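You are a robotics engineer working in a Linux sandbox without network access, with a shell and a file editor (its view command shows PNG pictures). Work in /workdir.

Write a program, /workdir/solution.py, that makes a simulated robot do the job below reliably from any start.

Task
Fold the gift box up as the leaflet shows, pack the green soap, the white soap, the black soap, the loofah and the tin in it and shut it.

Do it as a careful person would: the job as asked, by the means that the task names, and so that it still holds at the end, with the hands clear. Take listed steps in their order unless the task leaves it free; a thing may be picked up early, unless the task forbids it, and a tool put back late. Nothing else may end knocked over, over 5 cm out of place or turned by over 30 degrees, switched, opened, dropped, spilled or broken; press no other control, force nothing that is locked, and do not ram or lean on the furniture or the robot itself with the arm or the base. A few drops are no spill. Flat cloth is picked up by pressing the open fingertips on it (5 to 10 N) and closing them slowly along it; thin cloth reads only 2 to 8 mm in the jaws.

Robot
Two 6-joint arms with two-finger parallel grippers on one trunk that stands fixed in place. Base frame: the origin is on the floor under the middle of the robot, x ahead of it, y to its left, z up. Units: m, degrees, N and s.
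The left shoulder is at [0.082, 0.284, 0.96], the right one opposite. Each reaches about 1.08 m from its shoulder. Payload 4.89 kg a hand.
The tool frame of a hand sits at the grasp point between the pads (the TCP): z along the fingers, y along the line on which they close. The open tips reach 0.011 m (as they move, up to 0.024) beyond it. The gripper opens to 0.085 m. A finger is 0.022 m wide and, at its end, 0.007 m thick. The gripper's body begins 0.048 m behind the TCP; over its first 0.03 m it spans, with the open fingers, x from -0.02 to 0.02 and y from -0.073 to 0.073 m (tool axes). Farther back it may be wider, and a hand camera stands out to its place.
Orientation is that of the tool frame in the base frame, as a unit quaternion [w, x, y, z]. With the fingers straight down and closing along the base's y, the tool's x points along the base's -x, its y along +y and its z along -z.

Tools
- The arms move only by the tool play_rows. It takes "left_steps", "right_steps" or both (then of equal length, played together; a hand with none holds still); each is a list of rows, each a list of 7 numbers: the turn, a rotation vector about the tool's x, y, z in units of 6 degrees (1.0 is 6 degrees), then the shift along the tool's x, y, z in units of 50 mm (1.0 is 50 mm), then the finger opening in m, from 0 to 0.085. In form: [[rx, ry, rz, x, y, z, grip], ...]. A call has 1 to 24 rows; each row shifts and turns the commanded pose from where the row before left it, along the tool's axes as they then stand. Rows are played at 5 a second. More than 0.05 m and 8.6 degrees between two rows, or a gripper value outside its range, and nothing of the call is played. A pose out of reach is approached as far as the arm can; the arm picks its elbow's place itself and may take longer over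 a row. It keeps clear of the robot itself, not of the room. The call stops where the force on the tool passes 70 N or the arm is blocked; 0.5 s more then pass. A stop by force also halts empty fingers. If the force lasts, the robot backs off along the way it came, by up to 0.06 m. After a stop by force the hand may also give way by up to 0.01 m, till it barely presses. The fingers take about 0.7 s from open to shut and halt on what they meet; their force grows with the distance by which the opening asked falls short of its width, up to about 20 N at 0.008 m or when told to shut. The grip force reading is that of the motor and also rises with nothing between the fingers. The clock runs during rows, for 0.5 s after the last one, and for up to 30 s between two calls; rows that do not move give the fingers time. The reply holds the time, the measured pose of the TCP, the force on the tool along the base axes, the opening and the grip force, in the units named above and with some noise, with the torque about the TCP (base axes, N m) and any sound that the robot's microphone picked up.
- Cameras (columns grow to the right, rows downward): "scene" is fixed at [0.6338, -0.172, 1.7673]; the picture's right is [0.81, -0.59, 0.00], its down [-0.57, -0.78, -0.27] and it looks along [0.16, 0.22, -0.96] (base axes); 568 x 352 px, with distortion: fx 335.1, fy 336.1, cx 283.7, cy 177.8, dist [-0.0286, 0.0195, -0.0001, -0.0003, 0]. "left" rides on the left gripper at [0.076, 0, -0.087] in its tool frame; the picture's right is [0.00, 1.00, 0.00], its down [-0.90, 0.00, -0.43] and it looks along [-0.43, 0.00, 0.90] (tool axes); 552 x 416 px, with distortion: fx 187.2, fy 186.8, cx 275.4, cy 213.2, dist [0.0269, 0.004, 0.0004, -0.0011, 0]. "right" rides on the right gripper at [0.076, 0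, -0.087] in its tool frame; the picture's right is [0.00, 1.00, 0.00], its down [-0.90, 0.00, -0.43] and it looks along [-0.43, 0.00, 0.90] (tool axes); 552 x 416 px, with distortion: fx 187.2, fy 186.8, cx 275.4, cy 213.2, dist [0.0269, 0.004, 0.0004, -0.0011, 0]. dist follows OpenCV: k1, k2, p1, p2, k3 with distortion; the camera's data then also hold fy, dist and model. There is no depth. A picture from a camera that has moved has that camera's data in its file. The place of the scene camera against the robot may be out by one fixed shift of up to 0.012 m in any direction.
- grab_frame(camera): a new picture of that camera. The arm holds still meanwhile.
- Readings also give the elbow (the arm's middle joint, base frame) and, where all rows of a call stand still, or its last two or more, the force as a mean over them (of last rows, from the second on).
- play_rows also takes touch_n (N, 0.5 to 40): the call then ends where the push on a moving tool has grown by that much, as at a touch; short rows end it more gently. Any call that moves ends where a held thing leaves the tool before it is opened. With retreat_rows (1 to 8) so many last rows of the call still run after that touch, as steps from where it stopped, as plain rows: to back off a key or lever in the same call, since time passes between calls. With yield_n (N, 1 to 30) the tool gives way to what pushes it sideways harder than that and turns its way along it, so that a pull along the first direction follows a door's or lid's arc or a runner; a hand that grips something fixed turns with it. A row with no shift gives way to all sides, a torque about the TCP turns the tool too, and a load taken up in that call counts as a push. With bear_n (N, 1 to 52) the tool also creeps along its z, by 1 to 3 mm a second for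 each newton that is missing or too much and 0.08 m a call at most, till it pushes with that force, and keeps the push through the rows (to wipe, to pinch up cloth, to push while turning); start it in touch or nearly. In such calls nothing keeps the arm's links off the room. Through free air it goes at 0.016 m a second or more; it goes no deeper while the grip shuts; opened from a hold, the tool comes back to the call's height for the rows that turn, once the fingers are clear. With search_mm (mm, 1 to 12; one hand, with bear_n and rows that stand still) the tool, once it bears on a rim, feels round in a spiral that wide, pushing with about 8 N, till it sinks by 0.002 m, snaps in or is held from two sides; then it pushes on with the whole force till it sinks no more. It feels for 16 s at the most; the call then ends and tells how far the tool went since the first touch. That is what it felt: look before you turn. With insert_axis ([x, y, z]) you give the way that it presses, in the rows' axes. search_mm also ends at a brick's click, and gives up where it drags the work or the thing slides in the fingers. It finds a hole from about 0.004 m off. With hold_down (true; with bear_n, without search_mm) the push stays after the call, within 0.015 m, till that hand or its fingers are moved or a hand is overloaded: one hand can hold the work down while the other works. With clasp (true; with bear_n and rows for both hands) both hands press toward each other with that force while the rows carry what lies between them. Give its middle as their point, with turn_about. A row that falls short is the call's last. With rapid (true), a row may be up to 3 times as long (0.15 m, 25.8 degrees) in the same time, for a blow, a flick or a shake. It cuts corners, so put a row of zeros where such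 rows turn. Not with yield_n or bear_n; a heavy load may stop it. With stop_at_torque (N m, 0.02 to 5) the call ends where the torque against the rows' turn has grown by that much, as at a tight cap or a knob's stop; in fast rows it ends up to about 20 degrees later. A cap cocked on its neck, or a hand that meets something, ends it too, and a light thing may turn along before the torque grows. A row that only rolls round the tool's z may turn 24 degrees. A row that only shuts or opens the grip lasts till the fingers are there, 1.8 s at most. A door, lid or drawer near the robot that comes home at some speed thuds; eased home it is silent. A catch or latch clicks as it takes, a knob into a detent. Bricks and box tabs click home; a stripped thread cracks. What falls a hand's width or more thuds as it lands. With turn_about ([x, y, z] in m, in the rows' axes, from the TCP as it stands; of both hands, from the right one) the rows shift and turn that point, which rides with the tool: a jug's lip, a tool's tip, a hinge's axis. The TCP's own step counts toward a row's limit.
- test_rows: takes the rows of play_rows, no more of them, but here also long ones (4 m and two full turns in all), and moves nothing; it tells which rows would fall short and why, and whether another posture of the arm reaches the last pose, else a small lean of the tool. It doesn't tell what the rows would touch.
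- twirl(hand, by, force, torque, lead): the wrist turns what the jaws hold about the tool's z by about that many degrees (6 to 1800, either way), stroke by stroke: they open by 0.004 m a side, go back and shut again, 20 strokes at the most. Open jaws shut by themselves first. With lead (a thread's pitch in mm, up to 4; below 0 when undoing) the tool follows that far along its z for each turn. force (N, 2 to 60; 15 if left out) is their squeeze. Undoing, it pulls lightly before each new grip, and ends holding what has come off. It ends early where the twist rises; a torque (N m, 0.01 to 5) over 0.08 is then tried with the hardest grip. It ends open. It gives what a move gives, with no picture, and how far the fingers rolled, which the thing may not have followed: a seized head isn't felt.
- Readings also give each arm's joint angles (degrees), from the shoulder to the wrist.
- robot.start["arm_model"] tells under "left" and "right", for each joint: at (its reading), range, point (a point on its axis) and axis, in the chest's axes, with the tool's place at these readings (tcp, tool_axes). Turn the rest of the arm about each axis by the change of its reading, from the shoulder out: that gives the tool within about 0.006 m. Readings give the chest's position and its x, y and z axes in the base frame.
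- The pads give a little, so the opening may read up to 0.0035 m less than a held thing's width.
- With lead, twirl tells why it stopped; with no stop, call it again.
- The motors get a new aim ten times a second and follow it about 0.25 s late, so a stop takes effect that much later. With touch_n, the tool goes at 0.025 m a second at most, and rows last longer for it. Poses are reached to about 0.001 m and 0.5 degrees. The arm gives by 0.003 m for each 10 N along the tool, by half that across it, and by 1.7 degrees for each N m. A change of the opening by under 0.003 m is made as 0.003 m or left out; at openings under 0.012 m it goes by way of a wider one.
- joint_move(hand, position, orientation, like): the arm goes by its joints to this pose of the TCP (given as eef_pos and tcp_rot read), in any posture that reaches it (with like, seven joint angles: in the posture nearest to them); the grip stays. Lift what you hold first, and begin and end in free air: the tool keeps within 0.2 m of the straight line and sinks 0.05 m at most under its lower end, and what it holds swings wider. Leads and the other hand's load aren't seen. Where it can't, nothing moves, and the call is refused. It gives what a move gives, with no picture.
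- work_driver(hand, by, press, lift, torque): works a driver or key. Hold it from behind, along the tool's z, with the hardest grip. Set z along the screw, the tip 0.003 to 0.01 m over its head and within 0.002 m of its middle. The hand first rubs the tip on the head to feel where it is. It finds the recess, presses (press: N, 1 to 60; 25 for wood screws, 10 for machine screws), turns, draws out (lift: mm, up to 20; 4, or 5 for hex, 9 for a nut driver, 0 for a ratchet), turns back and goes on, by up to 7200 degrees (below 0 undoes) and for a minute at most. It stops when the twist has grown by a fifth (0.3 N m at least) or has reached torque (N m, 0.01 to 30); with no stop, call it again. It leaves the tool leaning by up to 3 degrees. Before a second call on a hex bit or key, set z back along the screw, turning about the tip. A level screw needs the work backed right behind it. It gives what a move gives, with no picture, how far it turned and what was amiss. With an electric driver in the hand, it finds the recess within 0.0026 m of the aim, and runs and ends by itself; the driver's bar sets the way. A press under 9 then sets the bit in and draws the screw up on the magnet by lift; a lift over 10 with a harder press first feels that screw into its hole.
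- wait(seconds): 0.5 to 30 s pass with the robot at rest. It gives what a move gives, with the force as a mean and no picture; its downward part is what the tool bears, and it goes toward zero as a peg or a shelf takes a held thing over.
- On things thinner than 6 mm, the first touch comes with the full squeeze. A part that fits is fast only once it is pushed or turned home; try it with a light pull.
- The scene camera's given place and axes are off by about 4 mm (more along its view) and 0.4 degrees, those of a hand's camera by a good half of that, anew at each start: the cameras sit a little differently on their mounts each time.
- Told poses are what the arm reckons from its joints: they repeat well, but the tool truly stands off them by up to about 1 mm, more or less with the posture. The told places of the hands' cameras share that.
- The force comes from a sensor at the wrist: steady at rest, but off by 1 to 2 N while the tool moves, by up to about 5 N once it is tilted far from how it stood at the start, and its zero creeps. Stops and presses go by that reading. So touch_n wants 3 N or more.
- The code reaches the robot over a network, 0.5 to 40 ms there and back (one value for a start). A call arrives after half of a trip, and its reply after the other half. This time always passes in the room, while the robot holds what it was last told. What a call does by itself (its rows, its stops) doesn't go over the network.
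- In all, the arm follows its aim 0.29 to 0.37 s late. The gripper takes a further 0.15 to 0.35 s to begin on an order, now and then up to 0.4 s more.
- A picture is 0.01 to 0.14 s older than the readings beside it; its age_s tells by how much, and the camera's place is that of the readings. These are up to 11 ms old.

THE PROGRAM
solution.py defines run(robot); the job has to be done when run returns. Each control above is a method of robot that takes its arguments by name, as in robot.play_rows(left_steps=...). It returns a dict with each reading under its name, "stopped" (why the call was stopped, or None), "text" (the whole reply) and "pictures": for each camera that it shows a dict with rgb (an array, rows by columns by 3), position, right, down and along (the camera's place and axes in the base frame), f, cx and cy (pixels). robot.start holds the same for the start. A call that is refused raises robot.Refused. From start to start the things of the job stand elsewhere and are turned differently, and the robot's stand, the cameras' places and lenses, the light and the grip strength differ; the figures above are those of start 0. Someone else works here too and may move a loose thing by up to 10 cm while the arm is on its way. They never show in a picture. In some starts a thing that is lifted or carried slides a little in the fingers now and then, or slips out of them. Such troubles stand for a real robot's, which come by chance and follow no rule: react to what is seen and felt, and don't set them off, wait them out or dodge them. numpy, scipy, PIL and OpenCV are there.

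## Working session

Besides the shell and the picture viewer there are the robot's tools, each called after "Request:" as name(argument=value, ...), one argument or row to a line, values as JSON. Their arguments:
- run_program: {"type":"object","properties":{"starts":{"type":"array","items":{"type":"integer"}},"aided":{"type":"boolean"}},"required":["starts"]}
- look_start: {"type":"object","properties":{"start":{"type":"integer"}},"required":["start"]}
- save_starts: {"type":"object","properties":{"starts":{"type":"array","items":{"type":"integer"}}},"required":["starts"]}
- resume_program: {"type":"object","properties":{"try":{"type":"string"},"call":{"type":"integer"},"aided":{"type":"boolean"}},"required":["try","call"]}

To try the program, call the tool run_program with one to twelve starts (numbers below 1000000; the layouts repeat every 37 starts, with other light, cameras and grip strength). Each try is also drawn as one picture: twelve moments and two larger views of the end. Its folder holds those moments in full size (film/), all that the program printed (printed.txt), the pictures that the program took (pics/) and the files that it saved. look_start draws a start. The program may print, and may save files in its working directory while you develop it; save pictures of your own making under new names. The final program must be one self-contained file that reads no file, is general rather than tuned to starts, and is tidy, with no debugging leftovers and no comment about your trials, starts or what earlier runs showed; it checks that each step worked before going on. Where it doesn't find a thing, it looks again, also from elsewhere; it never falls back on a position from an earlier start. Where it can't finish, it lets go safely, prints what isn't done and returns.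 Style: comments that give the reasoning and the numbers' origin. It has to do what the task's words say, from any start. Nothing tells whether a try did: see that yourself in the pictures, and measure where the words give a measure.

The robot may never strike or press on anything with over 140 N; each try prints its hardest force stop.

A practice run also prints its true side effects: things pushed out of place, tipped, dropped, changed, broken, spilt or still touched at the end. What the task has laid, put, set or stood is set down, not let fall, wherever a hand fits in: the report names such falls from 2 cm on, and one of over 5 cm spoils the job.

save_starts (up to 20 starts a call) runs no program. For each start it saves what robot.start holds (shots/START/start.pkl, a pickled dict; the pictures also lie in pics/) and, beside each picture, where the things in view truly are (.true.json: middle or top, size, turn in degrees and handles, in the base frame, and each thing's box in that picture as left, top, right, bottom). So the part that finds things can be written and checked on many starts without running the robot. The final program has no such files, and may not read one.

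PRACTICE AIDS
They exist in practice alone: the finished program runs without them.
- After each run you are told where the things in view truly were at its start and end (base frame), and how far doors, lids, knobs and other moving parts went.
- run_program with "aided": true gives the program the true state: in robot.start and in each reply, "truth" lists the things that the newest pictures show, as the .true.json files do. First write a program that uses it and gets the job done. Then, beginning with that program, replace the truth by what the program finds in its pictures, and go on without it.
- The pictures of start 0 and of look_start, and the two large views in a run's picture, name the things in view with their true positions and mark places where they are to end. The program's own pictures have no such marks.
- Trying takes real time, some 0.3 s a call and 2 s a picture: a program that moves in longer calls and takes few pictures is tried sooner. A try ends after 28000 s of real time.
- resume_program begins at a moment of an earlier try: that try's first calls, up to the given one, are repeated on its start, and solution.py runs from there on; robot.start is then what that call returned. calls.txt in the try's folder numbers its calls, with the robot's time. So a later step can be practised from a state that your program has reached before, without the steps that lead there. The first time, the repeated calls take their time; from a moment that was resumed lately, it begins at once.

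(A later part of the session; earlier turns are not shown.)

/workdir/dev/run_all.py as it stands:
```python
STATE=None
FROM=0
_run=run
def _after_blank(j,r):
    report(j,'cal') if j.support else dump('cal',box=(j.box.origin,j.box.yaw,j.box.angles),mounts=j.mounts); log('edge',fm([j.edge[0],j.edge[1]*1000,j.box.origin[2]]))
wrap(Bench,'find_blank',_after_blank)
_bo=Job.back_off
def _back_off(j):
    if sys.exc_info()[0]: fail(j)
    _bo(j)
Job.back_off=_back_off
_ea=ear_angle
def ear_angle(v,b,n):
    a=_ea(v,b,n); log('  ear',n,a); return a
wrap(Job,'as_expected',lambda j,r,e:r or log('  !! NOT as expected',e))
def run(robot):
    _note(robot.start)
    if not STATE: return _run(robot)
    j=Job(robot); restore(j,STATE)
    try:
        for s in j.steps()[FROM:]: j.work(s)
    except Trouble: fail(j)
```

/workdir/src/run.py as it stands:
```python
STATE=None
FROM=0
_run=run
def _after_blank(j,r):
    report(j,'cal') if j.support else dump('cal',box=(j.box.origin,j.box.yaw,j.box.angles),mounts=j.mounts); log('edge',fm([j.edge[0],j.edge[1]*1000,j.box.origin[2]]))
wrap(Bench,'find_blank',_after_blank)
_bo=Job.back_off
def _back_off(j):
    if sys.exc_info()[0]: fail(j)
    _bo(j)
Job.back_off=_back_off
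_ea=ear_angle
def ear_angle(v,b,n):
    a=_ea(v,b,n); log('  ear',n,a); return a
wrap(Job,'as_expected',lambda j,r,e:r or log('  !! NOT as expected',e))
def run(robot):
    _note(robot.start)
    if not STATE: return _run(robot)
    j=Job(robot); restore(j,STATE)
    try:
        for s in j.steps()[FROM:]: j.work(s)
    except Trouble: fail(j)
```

```bash
cd /workdir && cat src/f.py src/g.py src/z.py
```

```text
# Where each good belongs (u, v) and the direction of its length there. The layout leaves 6 mm
# between the goods, room for the fingers in this order, and room for the wings and the flap.
SLOTS = {'green soap': (-49, -26, 90), 'white soap': (49, -26, 90), 'black soap': (-33, 29, 0),
         'loofah': (0, -30, 0), 'tin': (42, 29, 0)}
OVER_WALL = WALL + CARD + 11    # a good may slide down in the fingers by most of that margin
GATE_V = 112        # where a good rises before the front wall


class Grasp(namedtuple('Grasp', 'yaw lean twist span')):
    """The hand's yaw, its lean about the line on which it shuts, the good's yaw against it,
    and the good's size between the jaws."""

    def axes(self):
        return turn(UP, self.yaw) @ tool(0, -self.lean)


def outline(name):
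    length, width, _ = GOODS[name]
    ring = np.array([[*cos_sin(angle), 0] for angle in range(0, 360, 10)])
    half = np.array([length, width, 0]) / 2
    return ring * half if length == width else np.clip(40 * ring, -half, half)


def jaws(opening, thickness, width, height):
    """Points, in the tool's axes, that fill both fingers' section this far above the tips."""
    return np.array([[x * width / 2, side * (opening / 2 + y * thickness), -height]
                     for x in (-1, 0, 1) for y in (0, 0.5, 1) for side in (-1, 1)])


class Packer(Folder):
    """Step 8 of the leaflet: the left hand packs the goods while the right one stands aside."""

    def __init__(self, robot):
        super().__init__(robot)
        self.goods, self.before, self.packed = {}, {}, []

    def inside(self, points):
        """How far points lie within the walls; at the back only the two ears stand upright."""
        u, v, _ = np.moveaxis(self.box.local(points), -1, 0)
        return np.min([HALF_U - CARD / 2 - abs(u), 63.3 - v,
                       np.maximum(v + EAR_V - CARD / 2, np.minimum(44 - abs(u), v + 100))], 0)

    def outside(self, points):
        """How far points lie clear of the box and its open lid."""
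        u, v, _ = np.moveaxis(self.box.local(points), -1, 0)
        return np.max([abs(u) - HALF_U, v - HALF_V, FLAP_V - v], 0) - CARD / 2

    def apart(self, name, points):
        """How far points lie from the goods other than this one."""
        return np.min([np.full(points.shape[:-1], 99.0)] + [
            beyond(other, (points - good.top) @ turn(UP, good.yaw))
            for other, good in self.goods.items() if other != name], 0)

    def room(self, name, places, grasp, spare):
        """The least gap that the jaws have at these places, opened `spare` wider than the good.
        The fingertips are 8 mm thick; level with the walls' tops the knuckles are 22 mm."""
        tips, knuckles = (places[..., None, :] + jaws(grasp.span + spare, *section) @ grasp.axes().T
                          for section in ((8, 22, 7), (22, 28, 38)))
        walls = np.where(self.inside(places) > 0, self.inside(knuckles).min(-1), self.outside(knuckles).min(-1))
        return np.minimum(self.apart(name, tips).min(-1), walls)

    def plan_place(self, name, grasps):
        """The free place nearest to the good's slot, and the best of these grasps turned for it."""
        *slot, direction = SLOTS[name]
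        offsets = grid((-120, 121), (-66, 67), 0, 2).reshape(-1, 3)
        places, plans = self.box.world(offsets + [*slot, CARD]), []
        for grasp, yaw in ((grasp, yaw) for grasp in grasps for yaw in (-90, 0)):
            grasp = grasp._replace(yaw=self.box.yaw + yaw)
            rim = places[:, None] + outline(name) @ turn(UP, grasp.yaw + grasp.twist).T
            u, v, _ = np.moveaxis(self.box.local(rim), -1, 0)
            gaps = [self.apart(name, rim).min(1) - 4, self.room(name, places, grasp, 6),
                    np.min([83 - abs(u), v + 55, 51 - v], (0, 2))]
            crossways = 'soap' in name and (yaw + grasp.twist - direction) % 180 != 0
            cost = np.linalg.norm(offsets, axis=1) + 60 * crossways - 30 * np.minimum(gaps, 0).sum(0)
            plans.append((cost.min(), places[cost.argmin()], grasp))
        return min(plans, key=lambda plan: plan[0])[1:]

    def plan_grasp(self, name, twist, misses):
        """The grasp and spare opening that leave the fingers room, if possible with the twist wanted
        and unlike those that missed. A good beyond the upright hand's reach is taken with a leaning one."""
        good, plans = self.goods[name], []
        length, width = good.size or GOODS[name][:2]
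        turns = [(yaw, 0) for yaw in range(0, 180, 30)] if length == width else [(good.yaw, 0), (good.yaw - 90, 90)]
        for (yaw, turned), lean, spare in product(turns, (0, 12, 24, 36), (16, 10, 6)):
            grasp = Grasp((yaw + 135) % 180 - 135, lean, turned, length if turned else width)
            room = self.room(name, good.top, grasp, spare)
            merit = min(room, 3) + spare / 8 + 4 * (turned == twist) - lean / 6 - abs(grasp.yaw) / 1000
            merit -= 5 * sum(abs((grasp.yaw - miss.yaw + 90) % 180 - 90) < 20 for miss in misses)
            plans.append((merit, grasp, spare))
        for _, grasp, spare in sorted(plans, reverse=True):
            if self.arms.reaches('left', tips_at(good.top + 35 * UP, grasp.axes(), OPEN)):
                return grasp, spare
        raise Trouble(f'the {name} is out of reach')

    def look_down(self, spot, height=125):
        """A picture with the camera above a spot, or as near as the arm gets; returns it and
        the goods that it shows."""
        x, y, table = *spot[:2], self.box.origin[2]
        for back in range(0, 200, 25):
            pose = tips_at([x - back / 2, y - 70, table + height], tool(-90, -min(back / 2, 25)), OPEN)
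            if self.arms.reaches('left', pose):
                break
        self.go('left', pose, rest=2)
        view, seen = self.view('left'), {}
        for name in GOODS:
            found = find_good(view, name, np.array([x, y, table + 23]), height + 25)
            # The round goods' plainer patterns may also fit a soap, so the soaps come first.
            if found and found.top[0] > self.edge[0] and all(
                    np.linalg.norm(found.top - other.top) > 30 for other in seen.values()):
                seen[name] = found
        self.goods.update(seen)
        return view, seen

    def overview(self):
        """The patch in log colours, seen from above the front wall so that this hides nothing."""
        self.go('left', self.at([0, 6, 220], tool(-90, 0, -8), OPEN), rest=2)
        view = self.view('left')
        pixels = view.project(self.box.world(PATCH))
        return np.log(sample(cv2.GaussianBlur(view.rgb, (0, 0), 0.8), pixels) + 12) * in_sight(view, pixels)[..., None]

    def find_fallen(self, name):
        """A good that has tumbled may not show its mark, but it shows as a change in the patch."""
        before, origin = self.before[name]
        change = find_change(before, self.overview(), np.linalg.norm((PATCH - origin)[..., :2], axis=-1) < 45)
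        if change:
            middle, yaw, (along, across) = change
            length, width, _ = GOODS[name]
            size = (length if along > 50 else width, GOOD_HEIGHT) if across < 34 else (length, width)
            return Found(self.box.world([*middle, CARD + GOOD_HEIGHT]), self.box.yaw + yaw, 0, None, size)
        return None

    def locate(self, name):
        """Look where the good was last seen, then for where it fell, then all over the table.
        Returns the view from above that shows it, or None if it is known only as a change."""
        def shown(spot, height=125):
            view, seen = self.look_down(spot, height)
            if name in seen and (height > 125 or np.linalg.norm((seen[name].top - spot)[:2]) > 40):
                view, seen = self.look_down(seen[name].top)
            return view if name in seen else None

        view = name in self.goods and shown(self.goods[name].top)
        fallen = not view and name in self.before and self.find_fallen(name)
        if fallen:
            self.goods[name] = fallen
            return shown(fallen.top)
        for height, (u, v) in product((190, 125), ((60, 280), (0, 0), (30, 140), (-40, 300), (60, 420), (170, 170))):
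            view = view or shown(self.box.world([u, v, 0]), height)
        if not view:
            raise Trouble(f'the {name} was not found')
        return view

    def feel_down(self, slow, limit):
        """Lower the tips till they, or what they hold, touch; returns their height then. Below
        `slow` they go at 7.5 mm a second, so that the late stop adds only a few newtons."""
        for height, step in ((slow, 5), (limit, 1.5)):
            if not self.arms.shift('left', (height - self.arms.tip('left')[2]) * UP, step=step, touch_n=4):
                break
        return self.arms.tip('left')[2]

    def let_go(self, opening):
        self.arms.holding = False
        self.arms.grip('left', opening)
        self.arms.shift('left', max(self.box.origin[2] + 75 - self.arms.tip('left')[2], 0) * UP, step=15)

    def pick(self, name, above, grasp, spare):
        """Take hold of a good; returns the grasp, or None if that failed. With the view `above`
        a close one checks that the good is still there, and the two give its height."""
        good, span = self.goods[name], grasp.span
        hover = max(good.top[2] + 35, self.box.origin[2] + OVER_WALL)
        self.go('left', tips_at([*good.top[:2], hover], grasp.axes(), OPEN), rest=2)
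        if above:
            close = self.view('left')
            if not find_good(close, name, good.top, 12, least=0.62):
                return None
            good = self.goods[name] = fit_good([above, close], name, good)
            if 'soap' in name:
                grasp = grasp._replace(yaw=grasp.yaw + (good.yaw - grasp.yaw + 45) % 90 - 45)
        self.go('left', tips_at([*good.top[:2], hover], grasp.axes(), span + spare), rest=3)
        # The tips feel for what the good lies on; an early touch means that something is in the way.
        bottom = good.top[2] - GOOD_HEIGHT
        if self.feel_down(bottom + 12, bottom - 10) < bottom + 9 + grasp.lean / 6:
            # They swing down as they shut, so they first rise to end 4 mm above it.
            shut = tips_at(self.arms.tip('left') + 4 * UP, grasp.axes(), span)
            self.go('left', shut._replace(grip=span + spare))
            width = self.arms.grip('left', span - 10)
            if width < span + 4 and (width > span - 6 or name == 'loofah'):     # which squashes
                self.arms.holding = True
                return grasp
        self.let_go(span + spare)
        return None

    def lay_flat(self, name, grasp, spare):
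        """Take a good that stands on edge or leans, and lower it onto the free table tilted by
        35 degrees, well past the 25 at which it tips over."""
        place, table, opening = self.goods[name].top, self.box.origin[2], grasp.span + spare + 4
        self.go('left', tips_at([*place[:2], table + 75], grasp.axes(), opening), rest=2)
        # Tips that stop on a packed good are still low enough; those on a wall are not.
        if self.feel_down(table + 25, table + 14) < table + 38:
            self.arms.shift('left', 4 * UP)
            width = self.arms.grip('left', 0)
            self.arms.holding = width > 13      # thicker than any wall
            if self.arms.holding and self.arms.shift('left', 60 * UP, step=20) and self.go('left', *(
                    self.at([-10, 145, 80], tool(grasp.twist - 90, lean), width)._replace(grip=0)
                    for lean in (0, -35)), step=30, rest=2):
                self.feel_down(table + 30, table)
            opening = max(opening, width + 8)
        self.goods[name] = self.goods[name]._replace(top=self.arms.tip('left'))
        self.let_go(opening)

    def slide_free(self, name, place):
        """Draw a good that the jaws can't get round toward its place, under the shut fingertips.
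        These grip it better than it grips the card."""
        top = self.goods[name].top
        way = np.append((place - top)[:2], 0)
        way *= min(1, 30 / np.linalg.norm(way))
        self.go('left', tips_at(top + 55 * UP, self.box.axes @ tool(0, -5, 10)), rest=2)
        self.feel_down(top[2] + 25, top[2] - 10)
        self.arms.shift('left', -1.3 * UP, rest=1)      # 4 N; under a harder press the box follows
        self.arms.shift('left', way, step=5, rest=2)
        self.goods[name] = self.goods[name]._replace(top=self.arms.tip('left'))
        self.let_go(0)

    def place(self, name, grasp):
        """Carry the held good in, rising only to clear the wall, and set it down by touch.
        Returns whether it was set down in the box."""
        place, turned = self.plan_place(name, [grasp])
        start, table, span = self.arms.tip('left'), self.box.origin[2], grasp.span
        hang = 3 + 11 * cos_sin(grasp.lean)[1]      # from the tips' middle to the good's underside
        gate = self.box.world([self.box.local(place)[0], GATE_V, 0])

        def carry_over(*stations):
            return self.go('left', *(tips_at([*point[:2], table + height + hang], how.axes(), span)._replace(
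                grip=span - 10) for point, height, how in stations), step=30, rest=2)

        low = start[2] - table + GOOD_HEIGHT + 6
        if self.inside(start) > 0:
            held = carry_over((start, low, grasp), (place, low, turned))
        elif self.box.local(start)[1] > GATE_V + 40:
            held = carry_over((start, low, grasp), (gate + 15 * V, low + 5, turned),
                              (gate, OVER_WALL, turned), (place, OVER_WALL, turned))
        else:
            held = carry_over((start, OVER_WALL, grasp), (place, OVER_WALL, turned))
        floor = table + CARD + hang
        landed = held and self.feel_down(floor + 14, floor - 5) < floor + 10
        if held and not landed and self.arms.holding:
            # It has shifted in the fingers and met something, so it is taken afresh off the table.
            if carry_over((place, OVER_WALL + 5, turned), (gate, OVER_WALL + 5, turned)):
                self.feel_down(floor + 14, table)
        self.goods[name] = self.goods[name]._replace(top=self.arms.tip('left'))
        landed = landed and self.arms.holding
        self.let_go(span + 6)
        return landed

    def stand_aside(self):
        self.go('right', self.at([0, -340, 260], tool(0, 0, -15), OPEN))

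    def pack_good(self, name, landings=0):
        """Take the good, again if it slipped, till it has been set down and is seen in its place."""
        length, width, _ = GOODS[name]
        misses, last = [], None
        for _ in range(12):
            above = self.locate(name)
            good = self.goods[name]
            if name not in self.before:
                self.before[name] = self.overview(), self.box.local(good.top)
            place, wanted = self.plan_place(name, [Grasp(0, 0, 0, width), Grasp(0, 0, 90, length)])
            # The tin's bare base mirrors the room, so it may lie flat and yet not be known.
            flat = above or name == 'tin' and good.size == (length, width)
            if landings and flat and (np.linalg.norm((good.top - place)[:2]) < 8
                                      or landings > 2 and self.inside(good.top) > width / 2):
                return
            if not last or np.linalg.norm((good.top - last.top)[:2]) > 4:
                misses, last = [], good
            grasp, spare = self.plan_grasp(name, wanted.twist if flat else 0, misses)
            hemmed = not misses and above and self.room(name, good.top, grasp, spare) < -2
            # Each miss that leaves the good unmoved is followed by another way of getting at it.
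            if hemmed or len(misses) % 3 == 2:
                self.slide_free(name, place)
                landings = 0
            elif flat and len(misses) < 2:
                held = self.pick(name, not misses and above, grasp, spare)
                landings = landings + 1 if held and self.place(name, held) else 0
            else:
                self.lay_flat(name, grasp, spare)
                landings = 0
            if not landings:
                misses.append(grasp)
                self.survey()       # whatever went wrong may have pushed the box
                self.stand_aside()
        raise Trouble(f'the {name} could not be packed')

    def pack(self):
        self.stand_aside()
        self.look_down(self.box.world([60, 280, 0]), 190)
        for name in GOODS:
            if name not in self.packed:
                self.pack_good(name)
                self.packed.append(name)
        _, seen = self.look_down(self.box.origin, 150)
        for name in GOODS:
            if name not in seen or self.inside(seen[name].top) < 15:
                self.pack_good(name, landings=1)


class Closer(Packer):
    """Step 9 of the leaflet. The right hand swings the lid over and then backs the box; the left
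    one tucks the flap in with its lower finger and presses the lid down with its upper one."""

    def on_lid(self, wall, lid, s=105, gap=0):
        axes = tool(0, 0, np.interp(wall + lid, [44, 90, 160], [-52, -40, -30]))
        return self.push(axes, 'lid', (0, LID_V - s), {'back wall': wall, 'lid': lid}, gap)

    def on_back(self, z, gap):
        return self.peg(tool(0, -5, -25), [0, -HALF_V, z], -V, gap)

    def tucking(self, panel, spot, ajar, flap, lean, gap=0):
        """A finger of the left hand on the lid or its flap, with the lid `ajar` degrees open."""
        turned, shift = fold({'back wall': 89, 'lid': 91 - ajar, 'flap': flap})[panel]
        return self.at(turned @ [0, spot, -gap] + shift, tool(0, -5, lean), 28, 1 if panel == 'flap' else -1)

    def on_flap(self, ajar, flap, lean, gap=0):
        return self.tucking('flap', FLAP_V - 21, ajar, flap, lean, gap)

    def on_top(self, ajar, lean, gap=0):
        return self.tucking('lid', LID_V - 112, ajar, 90, lean, gap)

    def shut(self):
        wall, lid = self.box.angles['back wall'], self.box.angles['lid']
        self.hold_front_wall()
        self.go('right', self.on_lid(wall, lid, 190, 25), rest=3)
        # The back wall comes upright first, so that the wings come down inside the sides.
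        self.go('right', self.on_lid(wall, lid, gap=15),
                *(self.on_lid(angle, lid + 1) for angle in np.linspace(wall, 86, 5)),
                *(self.on_lid(88, max(angle, lid)) for angle in (15, 30)))
        self.go('right', *(self.on_lid(89, angle, 95) for angle in (36, 42, 52, 62)), step=15)
        self.unpin('left', (0, 3, 25))
        self.go('left', self.at([0, 100, 68], tool(0, -5, 55)), self.at([0, 115, 100], tool(0, -5, 40), 28),
                self.on_flap(29, 66, 35, 25))
        self.go('left', self.on_flap(29, 66, 35, 3), self.on_flap(26, 68, 35), step=10)
        self.go('right', self.on_lid(89, 62, 85, 20), *(self.on_back(z, gap) for z, gap in (
            (110, 5), (60, 12), (38, 12), (38, 0))), rest=1)
        # Bent past square, the flap's edge passes 6 mm inside the front wall.
        for stage in ((24, 80, 38), (21, 95, 42), (18, 107, 45), (14, 107, 45), (11, 105, 45)):
            self.go('left', self.on_flap(*stage), step=8)
        for stage in ((10.5, 40), (9.5, 30), (7, 18), (4, 6), (1, 0), (0, -2), (-1, -2), (-2, -2)):
            self.go('left', self.on_top(*stage), step=8)
        self.arms.wait(8)
        self.go('left', self.on_top(0, 0, 5), step=4)
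        self.go('right', self.on_back(38, 15))
        self.arms.play({'left': [self.on_top(0, 0, 50)], 'right': [self.on_back(80, 40)]}, step=15)


def ears(which, angle):
    return {f'{side} {end} ear': angle for side in SIDES for end in ('front', 'back') if which in (side, end)}


# A step, the crease angles that it should leave, and whether it needs the blank at the table's edge.
Step = namedtuple('Step', 'what action expected at_edge')


class Job(Closer):
    """The leaflet's steps in their order, each checked in new pictures before the next begins."""

    def steps(self):
        # Pressed on the table as its side is folded over, an ear is left bent outward.
        return [
            Step('raise the far side', self.fold_far_side, {'far side': 90, **ears('far', -30)}, True),
            Step('raise the near side', self.fold_near_side, {'near side': 90, **ears('near', -30)}, True),
            Step('turn the back ears in', self.fold_back_ears, ears('back', 89), False),
            Step('turn the front ears in', self.fold_front_ears, ears('front', 89), False),
            Step('lock the front wall', self.fold_front_wall,
                 {'front wall': 90, 'wall top': 88, 'inner wall': 91}, True),
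            Step('raise the back wall', self.fold_back_wall, {'back wall': 44, 'lid': 0}, True),
            Step('fold the near wing', lambda: self.fold_wing('near'), {'near wing': 87}, False),
            Step('fold the far wing', lambda: self.fold_wing('far'), {'far wing': 87, 'flap': -7}, False),
            Step('fold the flap', self.fold_flap, {'flap': 66}, False),
            Step('stand the box on the table', self.slide_onto_table, {}, False),
            Step('pack the goods', self.pack, {}, False),
            Step('shut the lid', self.shut, {'back wall': 88, 'lid': 92, 'flap': 87}, False)]

    def as_expected(self, expected):
        """Whether the pictures show the creases at these angles. An outline gives an angle to
        about 3 degrees, an ear's shade to about 6; twice that is allowed."""
        views = self.survey(expected)
        angles = self.box.angles
        for name, angle in expected.items():
            if 'ear' in name and angle > 0 and abs(ear_angle(views, self.box, name) - angle) > 15:
                return False
            if name in OUTLINED and angle > 0 and angles[name] < angle - 9:
                return False
        # A lid that is shut lies level, whichever of its two creases gives more.
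        return expected.get('lid', 0) < 90 or angles['back wall'] + angles['lid'] > 173

    def back_off(self):
        """Set down what is carried, let go of the card and draw both hands back."""
        if self.arms.holding:
            self.feel_down(self.arms.tip('left')[2], self.box.origin[2])
            self.let_go(min(self.arms.pose('left').grip + 8, OPEN))
        for hand in HANDS:
            self.arms.resume(hand)
            gap = self.arms.pose(hand).grip
            if gap > self.arms.aim[hand].grip + 1.5:
                self.arms.grip(hand, min(gap + 20, OPEN))
            self.arms.shift(hand, -70 * self.arms.aim[hand].axes[:, 2], step=15, rest=3)
            self.arms.resume(hand)
            self.arms.shift(hand, max(TABLE_GUESS + 180 - self.arms.tip(hand)[2], 0) * UP)

    def work(self, step):
        for _ in range(3):
            try:
                if step.at_edge:
                    self.bring_to_edge(slack=9)
                step.action()
            except Trouble as trouble:
                print(f'Trying to {step.what}: {trouble}.')
                self.back_off()
                self.survey(step.expected)
                continue
            if self.as_expected(step.expected):
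                return
        raise Trouble(f'three tries to {step.what} failed')


def run(robot):
    job = Job(robot)
    steps = job.steps()
    try:
        job.find_blank()
        job.bring_to_edge()
        while steps:
            job.work(steps[0])
            del steps[0]
        print('The box is folded, packed and shut.')
    except Trouble as trouble:
        print(f"Stopped: {trouble}. Not done: {', '.join(step.what for step in steps)}.")
        try:
            job.back_off()
        except Trouble as trouble:
            print(f'The hands could not be drawn back: {trouble}.')
```

```bash
cd /workdir && cat src/dev.py; cat L; cat M; cp dev/run_all.py src/run.py; ./B; ls runs | tail -5
```

```text
# ======== dev hooks
import pickle, time, sys, traceback
np.set_printoptions(suppress=True,precision=1,linewidth=200)
_log=open('log.txt','w')
def log(*a): _log.write(' '.join(map(str,a))+'\n'); _log.flush()
def fm(v): return '('+','.join('%.1f'%x for x in v)+')'
class D: T={}; seen=[]; n=0; k=0; pics=[]
def _note(o):
    if 'truth' in o:
        for t in o['truth']: D.T[t['name'].replace('gift box ','')]=t
        D.seen=[t['name'].replace('gift box ','') for t in o['truth']]
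_call=Arms.call
def call(s,control,**k):
    o=_call(s,control,**k); D.n+=1; _note(o)
    if control=='grab_frame': D.pics.append((k['camera'],o['pictures'][k['camera']],o.get('truth')))
    ex=[l for l in o['text'].split('\n') if l and not l.startswith(('stops so far','time_s','left_','right_','chest','left joints','right joints','hardest press'))]
    if ex and control not in('grab_frame','test_rows') and not ('touch_n' in k and 'as much as was asked' in o['text']): log('   !! #%d'%D.n,' '.join(ex)[:160])
    return o
Arms.call=call
def dump(tag,**k):
    pickle.dump(dict(pics=D.pics,**k),open('d%02d_%s.pkl'%(D.k,tag),'wb')); D.k+=1; D.pics=[]
PIV={'right side':(-96.6,0),'left side':(96.6,0),'front wall':(0,71.6),'back wall':(0,-71.6),'gift box':(0,0)}
def nm(n): return n.replace('right','near').replace('left','far').replace('lid wing','wing').replace('lid flap','flap')
def ab(n): return ''.join(w[0] for w in nm(n).split()).upper() if n!='lid' else 'LID'
def truebox(T):
    piv=dict(PIV)
    if 'back wall' in T and abs(T['back wall']['now'])<2: piv.update({'lid':(0,-116.6),'lid flap':(0,-249.6)})
    if 'front wall' in T and abs(T['front wall']['now'])<2: piv.update({'wall top':(0,116.5),'inner wall':(0,123.3)})
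    ns=[n for n in piv if n in T]; A=np.array([piv[n] for n in ns],float); B=1000*np.array([T[n].get('pivot',T[n]['centre'])[:2] for n in ns])
    a0=A-A.mean(0);b0=B-B.mean(0); a=np.degrees(np.arctan2((a0[:,0]*b0[:,1]-a0[:,1]*b0[:,0]).sum(),(a0*b0).sum()))
    return Box([*(B.mean(0)-turn(UP,a)[:2,:2]@A.mean(0)),740],a,{nm(n):t['now'] for n,t in T.items() if 'now' in t})
AB={'front wall':'FW','far wing':'FWG','near wing':'NWG','flap':'FL'}
def sh(n): return AB.get(nm(n),ab(n))
def report(j,tag):
    T={x['name'].replace('gift box ',''):x for c,p,t in D.pics[-2:] for x in t or []}
    out='%s #%d t=%.0f box=%s %.1f'%(tag,D.n,j.arms.reading['time_s'],fm(j.box.origin[:2]),j.box.yaw)
    tb=truebox(T) if 'gift box' in T else None
    if tb: out+=' err=%s %.1f'%(fm((j.box.origin-tb.origin)[:2]),j.box.yaw-tb.yaw)
    out+=' sh=%.2f '%(share(j.support) if j.support else 0)+' '.join('%s=%.0f'%(sh(n),a)+('/%.0f'%tb.angles[n] if tb and n in tb.angles else '') for n,a in j.box.angles.items() if n in OUTLINED or tb and abs(tb.angles.get(n,a)-a)>3)
    log(out); dump(tag,box=(j.box.origin,j.box.yaw,j.box.angles),mounts=j.mounts,edge=j.edge)
    open('state.txt','a').write(repr((D.n,tag,j.box.origin.tolist(),float(j.box.yaw),{k:float(v) for k,v in j.box.angles.items()},{k:v.tolist() for k,v in j.mounts.items()},None if j.edge is None else list(map(float,j.edge))))+'\n')
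def restore(j,S):
    D.n,_,o,yaw,ang,M,j.edge=S; j.box=Box(o,yaw,ang); j.mounts={k:np.array(v) for k,v in M.items()}
_survey=Bench.survey
def survey(j,*a,**k):
    try: return _survey(j,*a,**k)
    finally: report(j,sh(list(a[0])[0]) if a and a[0] else 'look')
Bench.survey=survey
def show(j,tag,*hs):
    log('  %s #%d'%(tag,D.n),*['%s p=%s F=%s w=%.1f'%(h[0],fm(j.tip(h)),fm(j.arms.force(h)@j.box.axes),j.arms.pose(h).grip) for h in hs],' '.join('%s=%.0f'%(sh(n),D.T[n]['now']) for n in D.seen if abs(D.T[n].get('now',0))>.6 and abs(D.T[n]['now']-j.box.angles.get(nm(n),0))>2.5))
def good_err(j,n):
    t=D.T.get(n); g=j.goods.get(n)
    if t is None or g is None: return ''
    c=1000*np.array(t['centre'])+[0,0,9]
    return '%s true=%s y%.0f tilt%.0f err=%s m=%.2f'%(n[:5],fm(j.box.local(c)),t['yaw']-j.box.yaw,t['tilt'],fm(g.top-c),g.match)
def wrap(cls,name,after):
    f=getattr(cls,name)
    def g(j,*a,**k):
        r=f(j,*a,**k); after(j,r,*a); return r
    setattr(cls,name,g)
wrap(Packer,'locate',lambda j,r,n:log('locate #%d t=%.0f'%(D.n,j.arms.reading['time_s']),good_err(j,n)))
wrap(Packer,'pick',lambda j,r,n,a,g,s:log('  pick',bool(r),fm(g),s,good_err(j,n),'w=%.1f'%j.arms.pose('left').grip,fm(j.tip('left'))))
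wrap(Packer,'feel_down',lambda j,r,*a:log('  felt',fm(j.tip('left'))))
def fail(j):
    log(''.join(traceback.format_exc().split('\n')[-2:]),[f.name for f in traceback.extract_tb(sys.exc_info()[2])]); show(j,'fail',*HANDS); dump('fail',box=(j.box.origin,j.box.yaw,j.box.angles),mounts=j.mounts)
wrap(Arms,'grip',lambda a,r,h,w:log('  grip %s %.0f -> %.1f F=%.0f'%(h[0],w,r,a.reading[h+'_grasp_force'])) if r<w-1.5 or r>w+1.5 else 0)
def trace(j):
    inner=Arms.call
    def call(s,control,**k):
        o=inner(s,control,**k)
        if control in('play_rows','wait') and D.trace:
            T={}
            for c in HANDS:
                r=inner(s,'grab_frame',camera=c); T.update({t['name'].replace('gift box ',''):t for t in r['truth']})
            g=T.get('gift box'); hs=[h for h in HANDS if h+'_steps' in k]
            log('  #%d'%D.n,*['%s %s F%s'%(h[0],fm(j.tip(h)),fm(s.force(h)@j.box.axes)) for h in hs],g and 'box %s %.0f t%.0f'%(fm(j.box.local(1000*np.array(g['centre']))),(g['yaw']-j.box.yaw+90)%180-90,g['tilt']),
                ' '.join('%s=%.0f'%(sh(n),T[n]['now']) for n in T if nm(n) in OUTLINED and (nm(n) in('back wall','lid','flap') or abs(T[n]['now']-89)>2.5)))
        return o
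    Arms.call=call; D.trace=True
wrap(Packer,'find_fallen',lambda j,r,n:log('  fallen',r and (fm(j.box.local(r.top)),round(r.yaw-j.box.yaw),r.size),good_err(j,n)))
wrap(Packer,'lay_flat',lambda j,r,n,g,s:log('  laid #%d'%D.n,n,fm(g),s))
_fc=find_change
def find_change(b,a,k):
    r=_fc(b,a,k); pickle.dump((b,a,k),open('chg%03d.pk'%D.n,'wb')); log('  change',r and [fm(np.atleast_1d(x)) for x in r]); return r
wrap(Packer,'slide_free',lambda j,r,n,p:log('  slid #%d'%D.n,n,fm(j.box.local(p))))
#!/bin/bash
for d in $(ls -d /workdir/runs/* | tail -${1:-1}); do echo == $(basename $d); cat $d/log.txt | grep -E "${2:-.}"; tail -5 $d/printed.txt; done
#!/usr/bin/env python3
"M [run-back] [W] names... : montage of pictures of the last run into pics/a.png"
import sys,glob
from PIL import Image
a=sys.argv[1:]
d=sorted(glob.glob('/workdir/runs/*'))[-1]
if a and a[0].startswith('r='): d=glob.glob('/workdir/runs/%03d_*'%int(a.pop(0)[2:]))[0]
sc=1.
if a and a[0].startswith('s='): sc=float(a.pop(0)[2:])
fs=[]
for n in a:
    if n.startswith('-'): fs+=sorted(glob.glob(d+'/pics/*.png'))[int(n):]
    else: fs+=sorted(glob.glob(d+'/'+(n if '/' in n else 'pics/'+n)+'*.png'))
ims=[Image.open(f).convert('RGB') for f in fs]
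ims=[i.resize((int(i.width*sc),int(i.height*sc)),Image.BICUBIC) for i in ims]
w=max(i.width for i in ims);h=max(i.height for i in ims);W=min(len(ims),max(1,1750//w))
m=Image.new('RGB',(w*W,h*((len(ims)+W-1)//W)))
for i,im in enumerate(ims): m.paste(im,(w*(i%W),h*(i//W)))
m.save('/workdir/pics/a.png'); print([f.split('/')[-1] for f in fs])
058_start16
059_start16
060_start16
061_start16
062_start16
```

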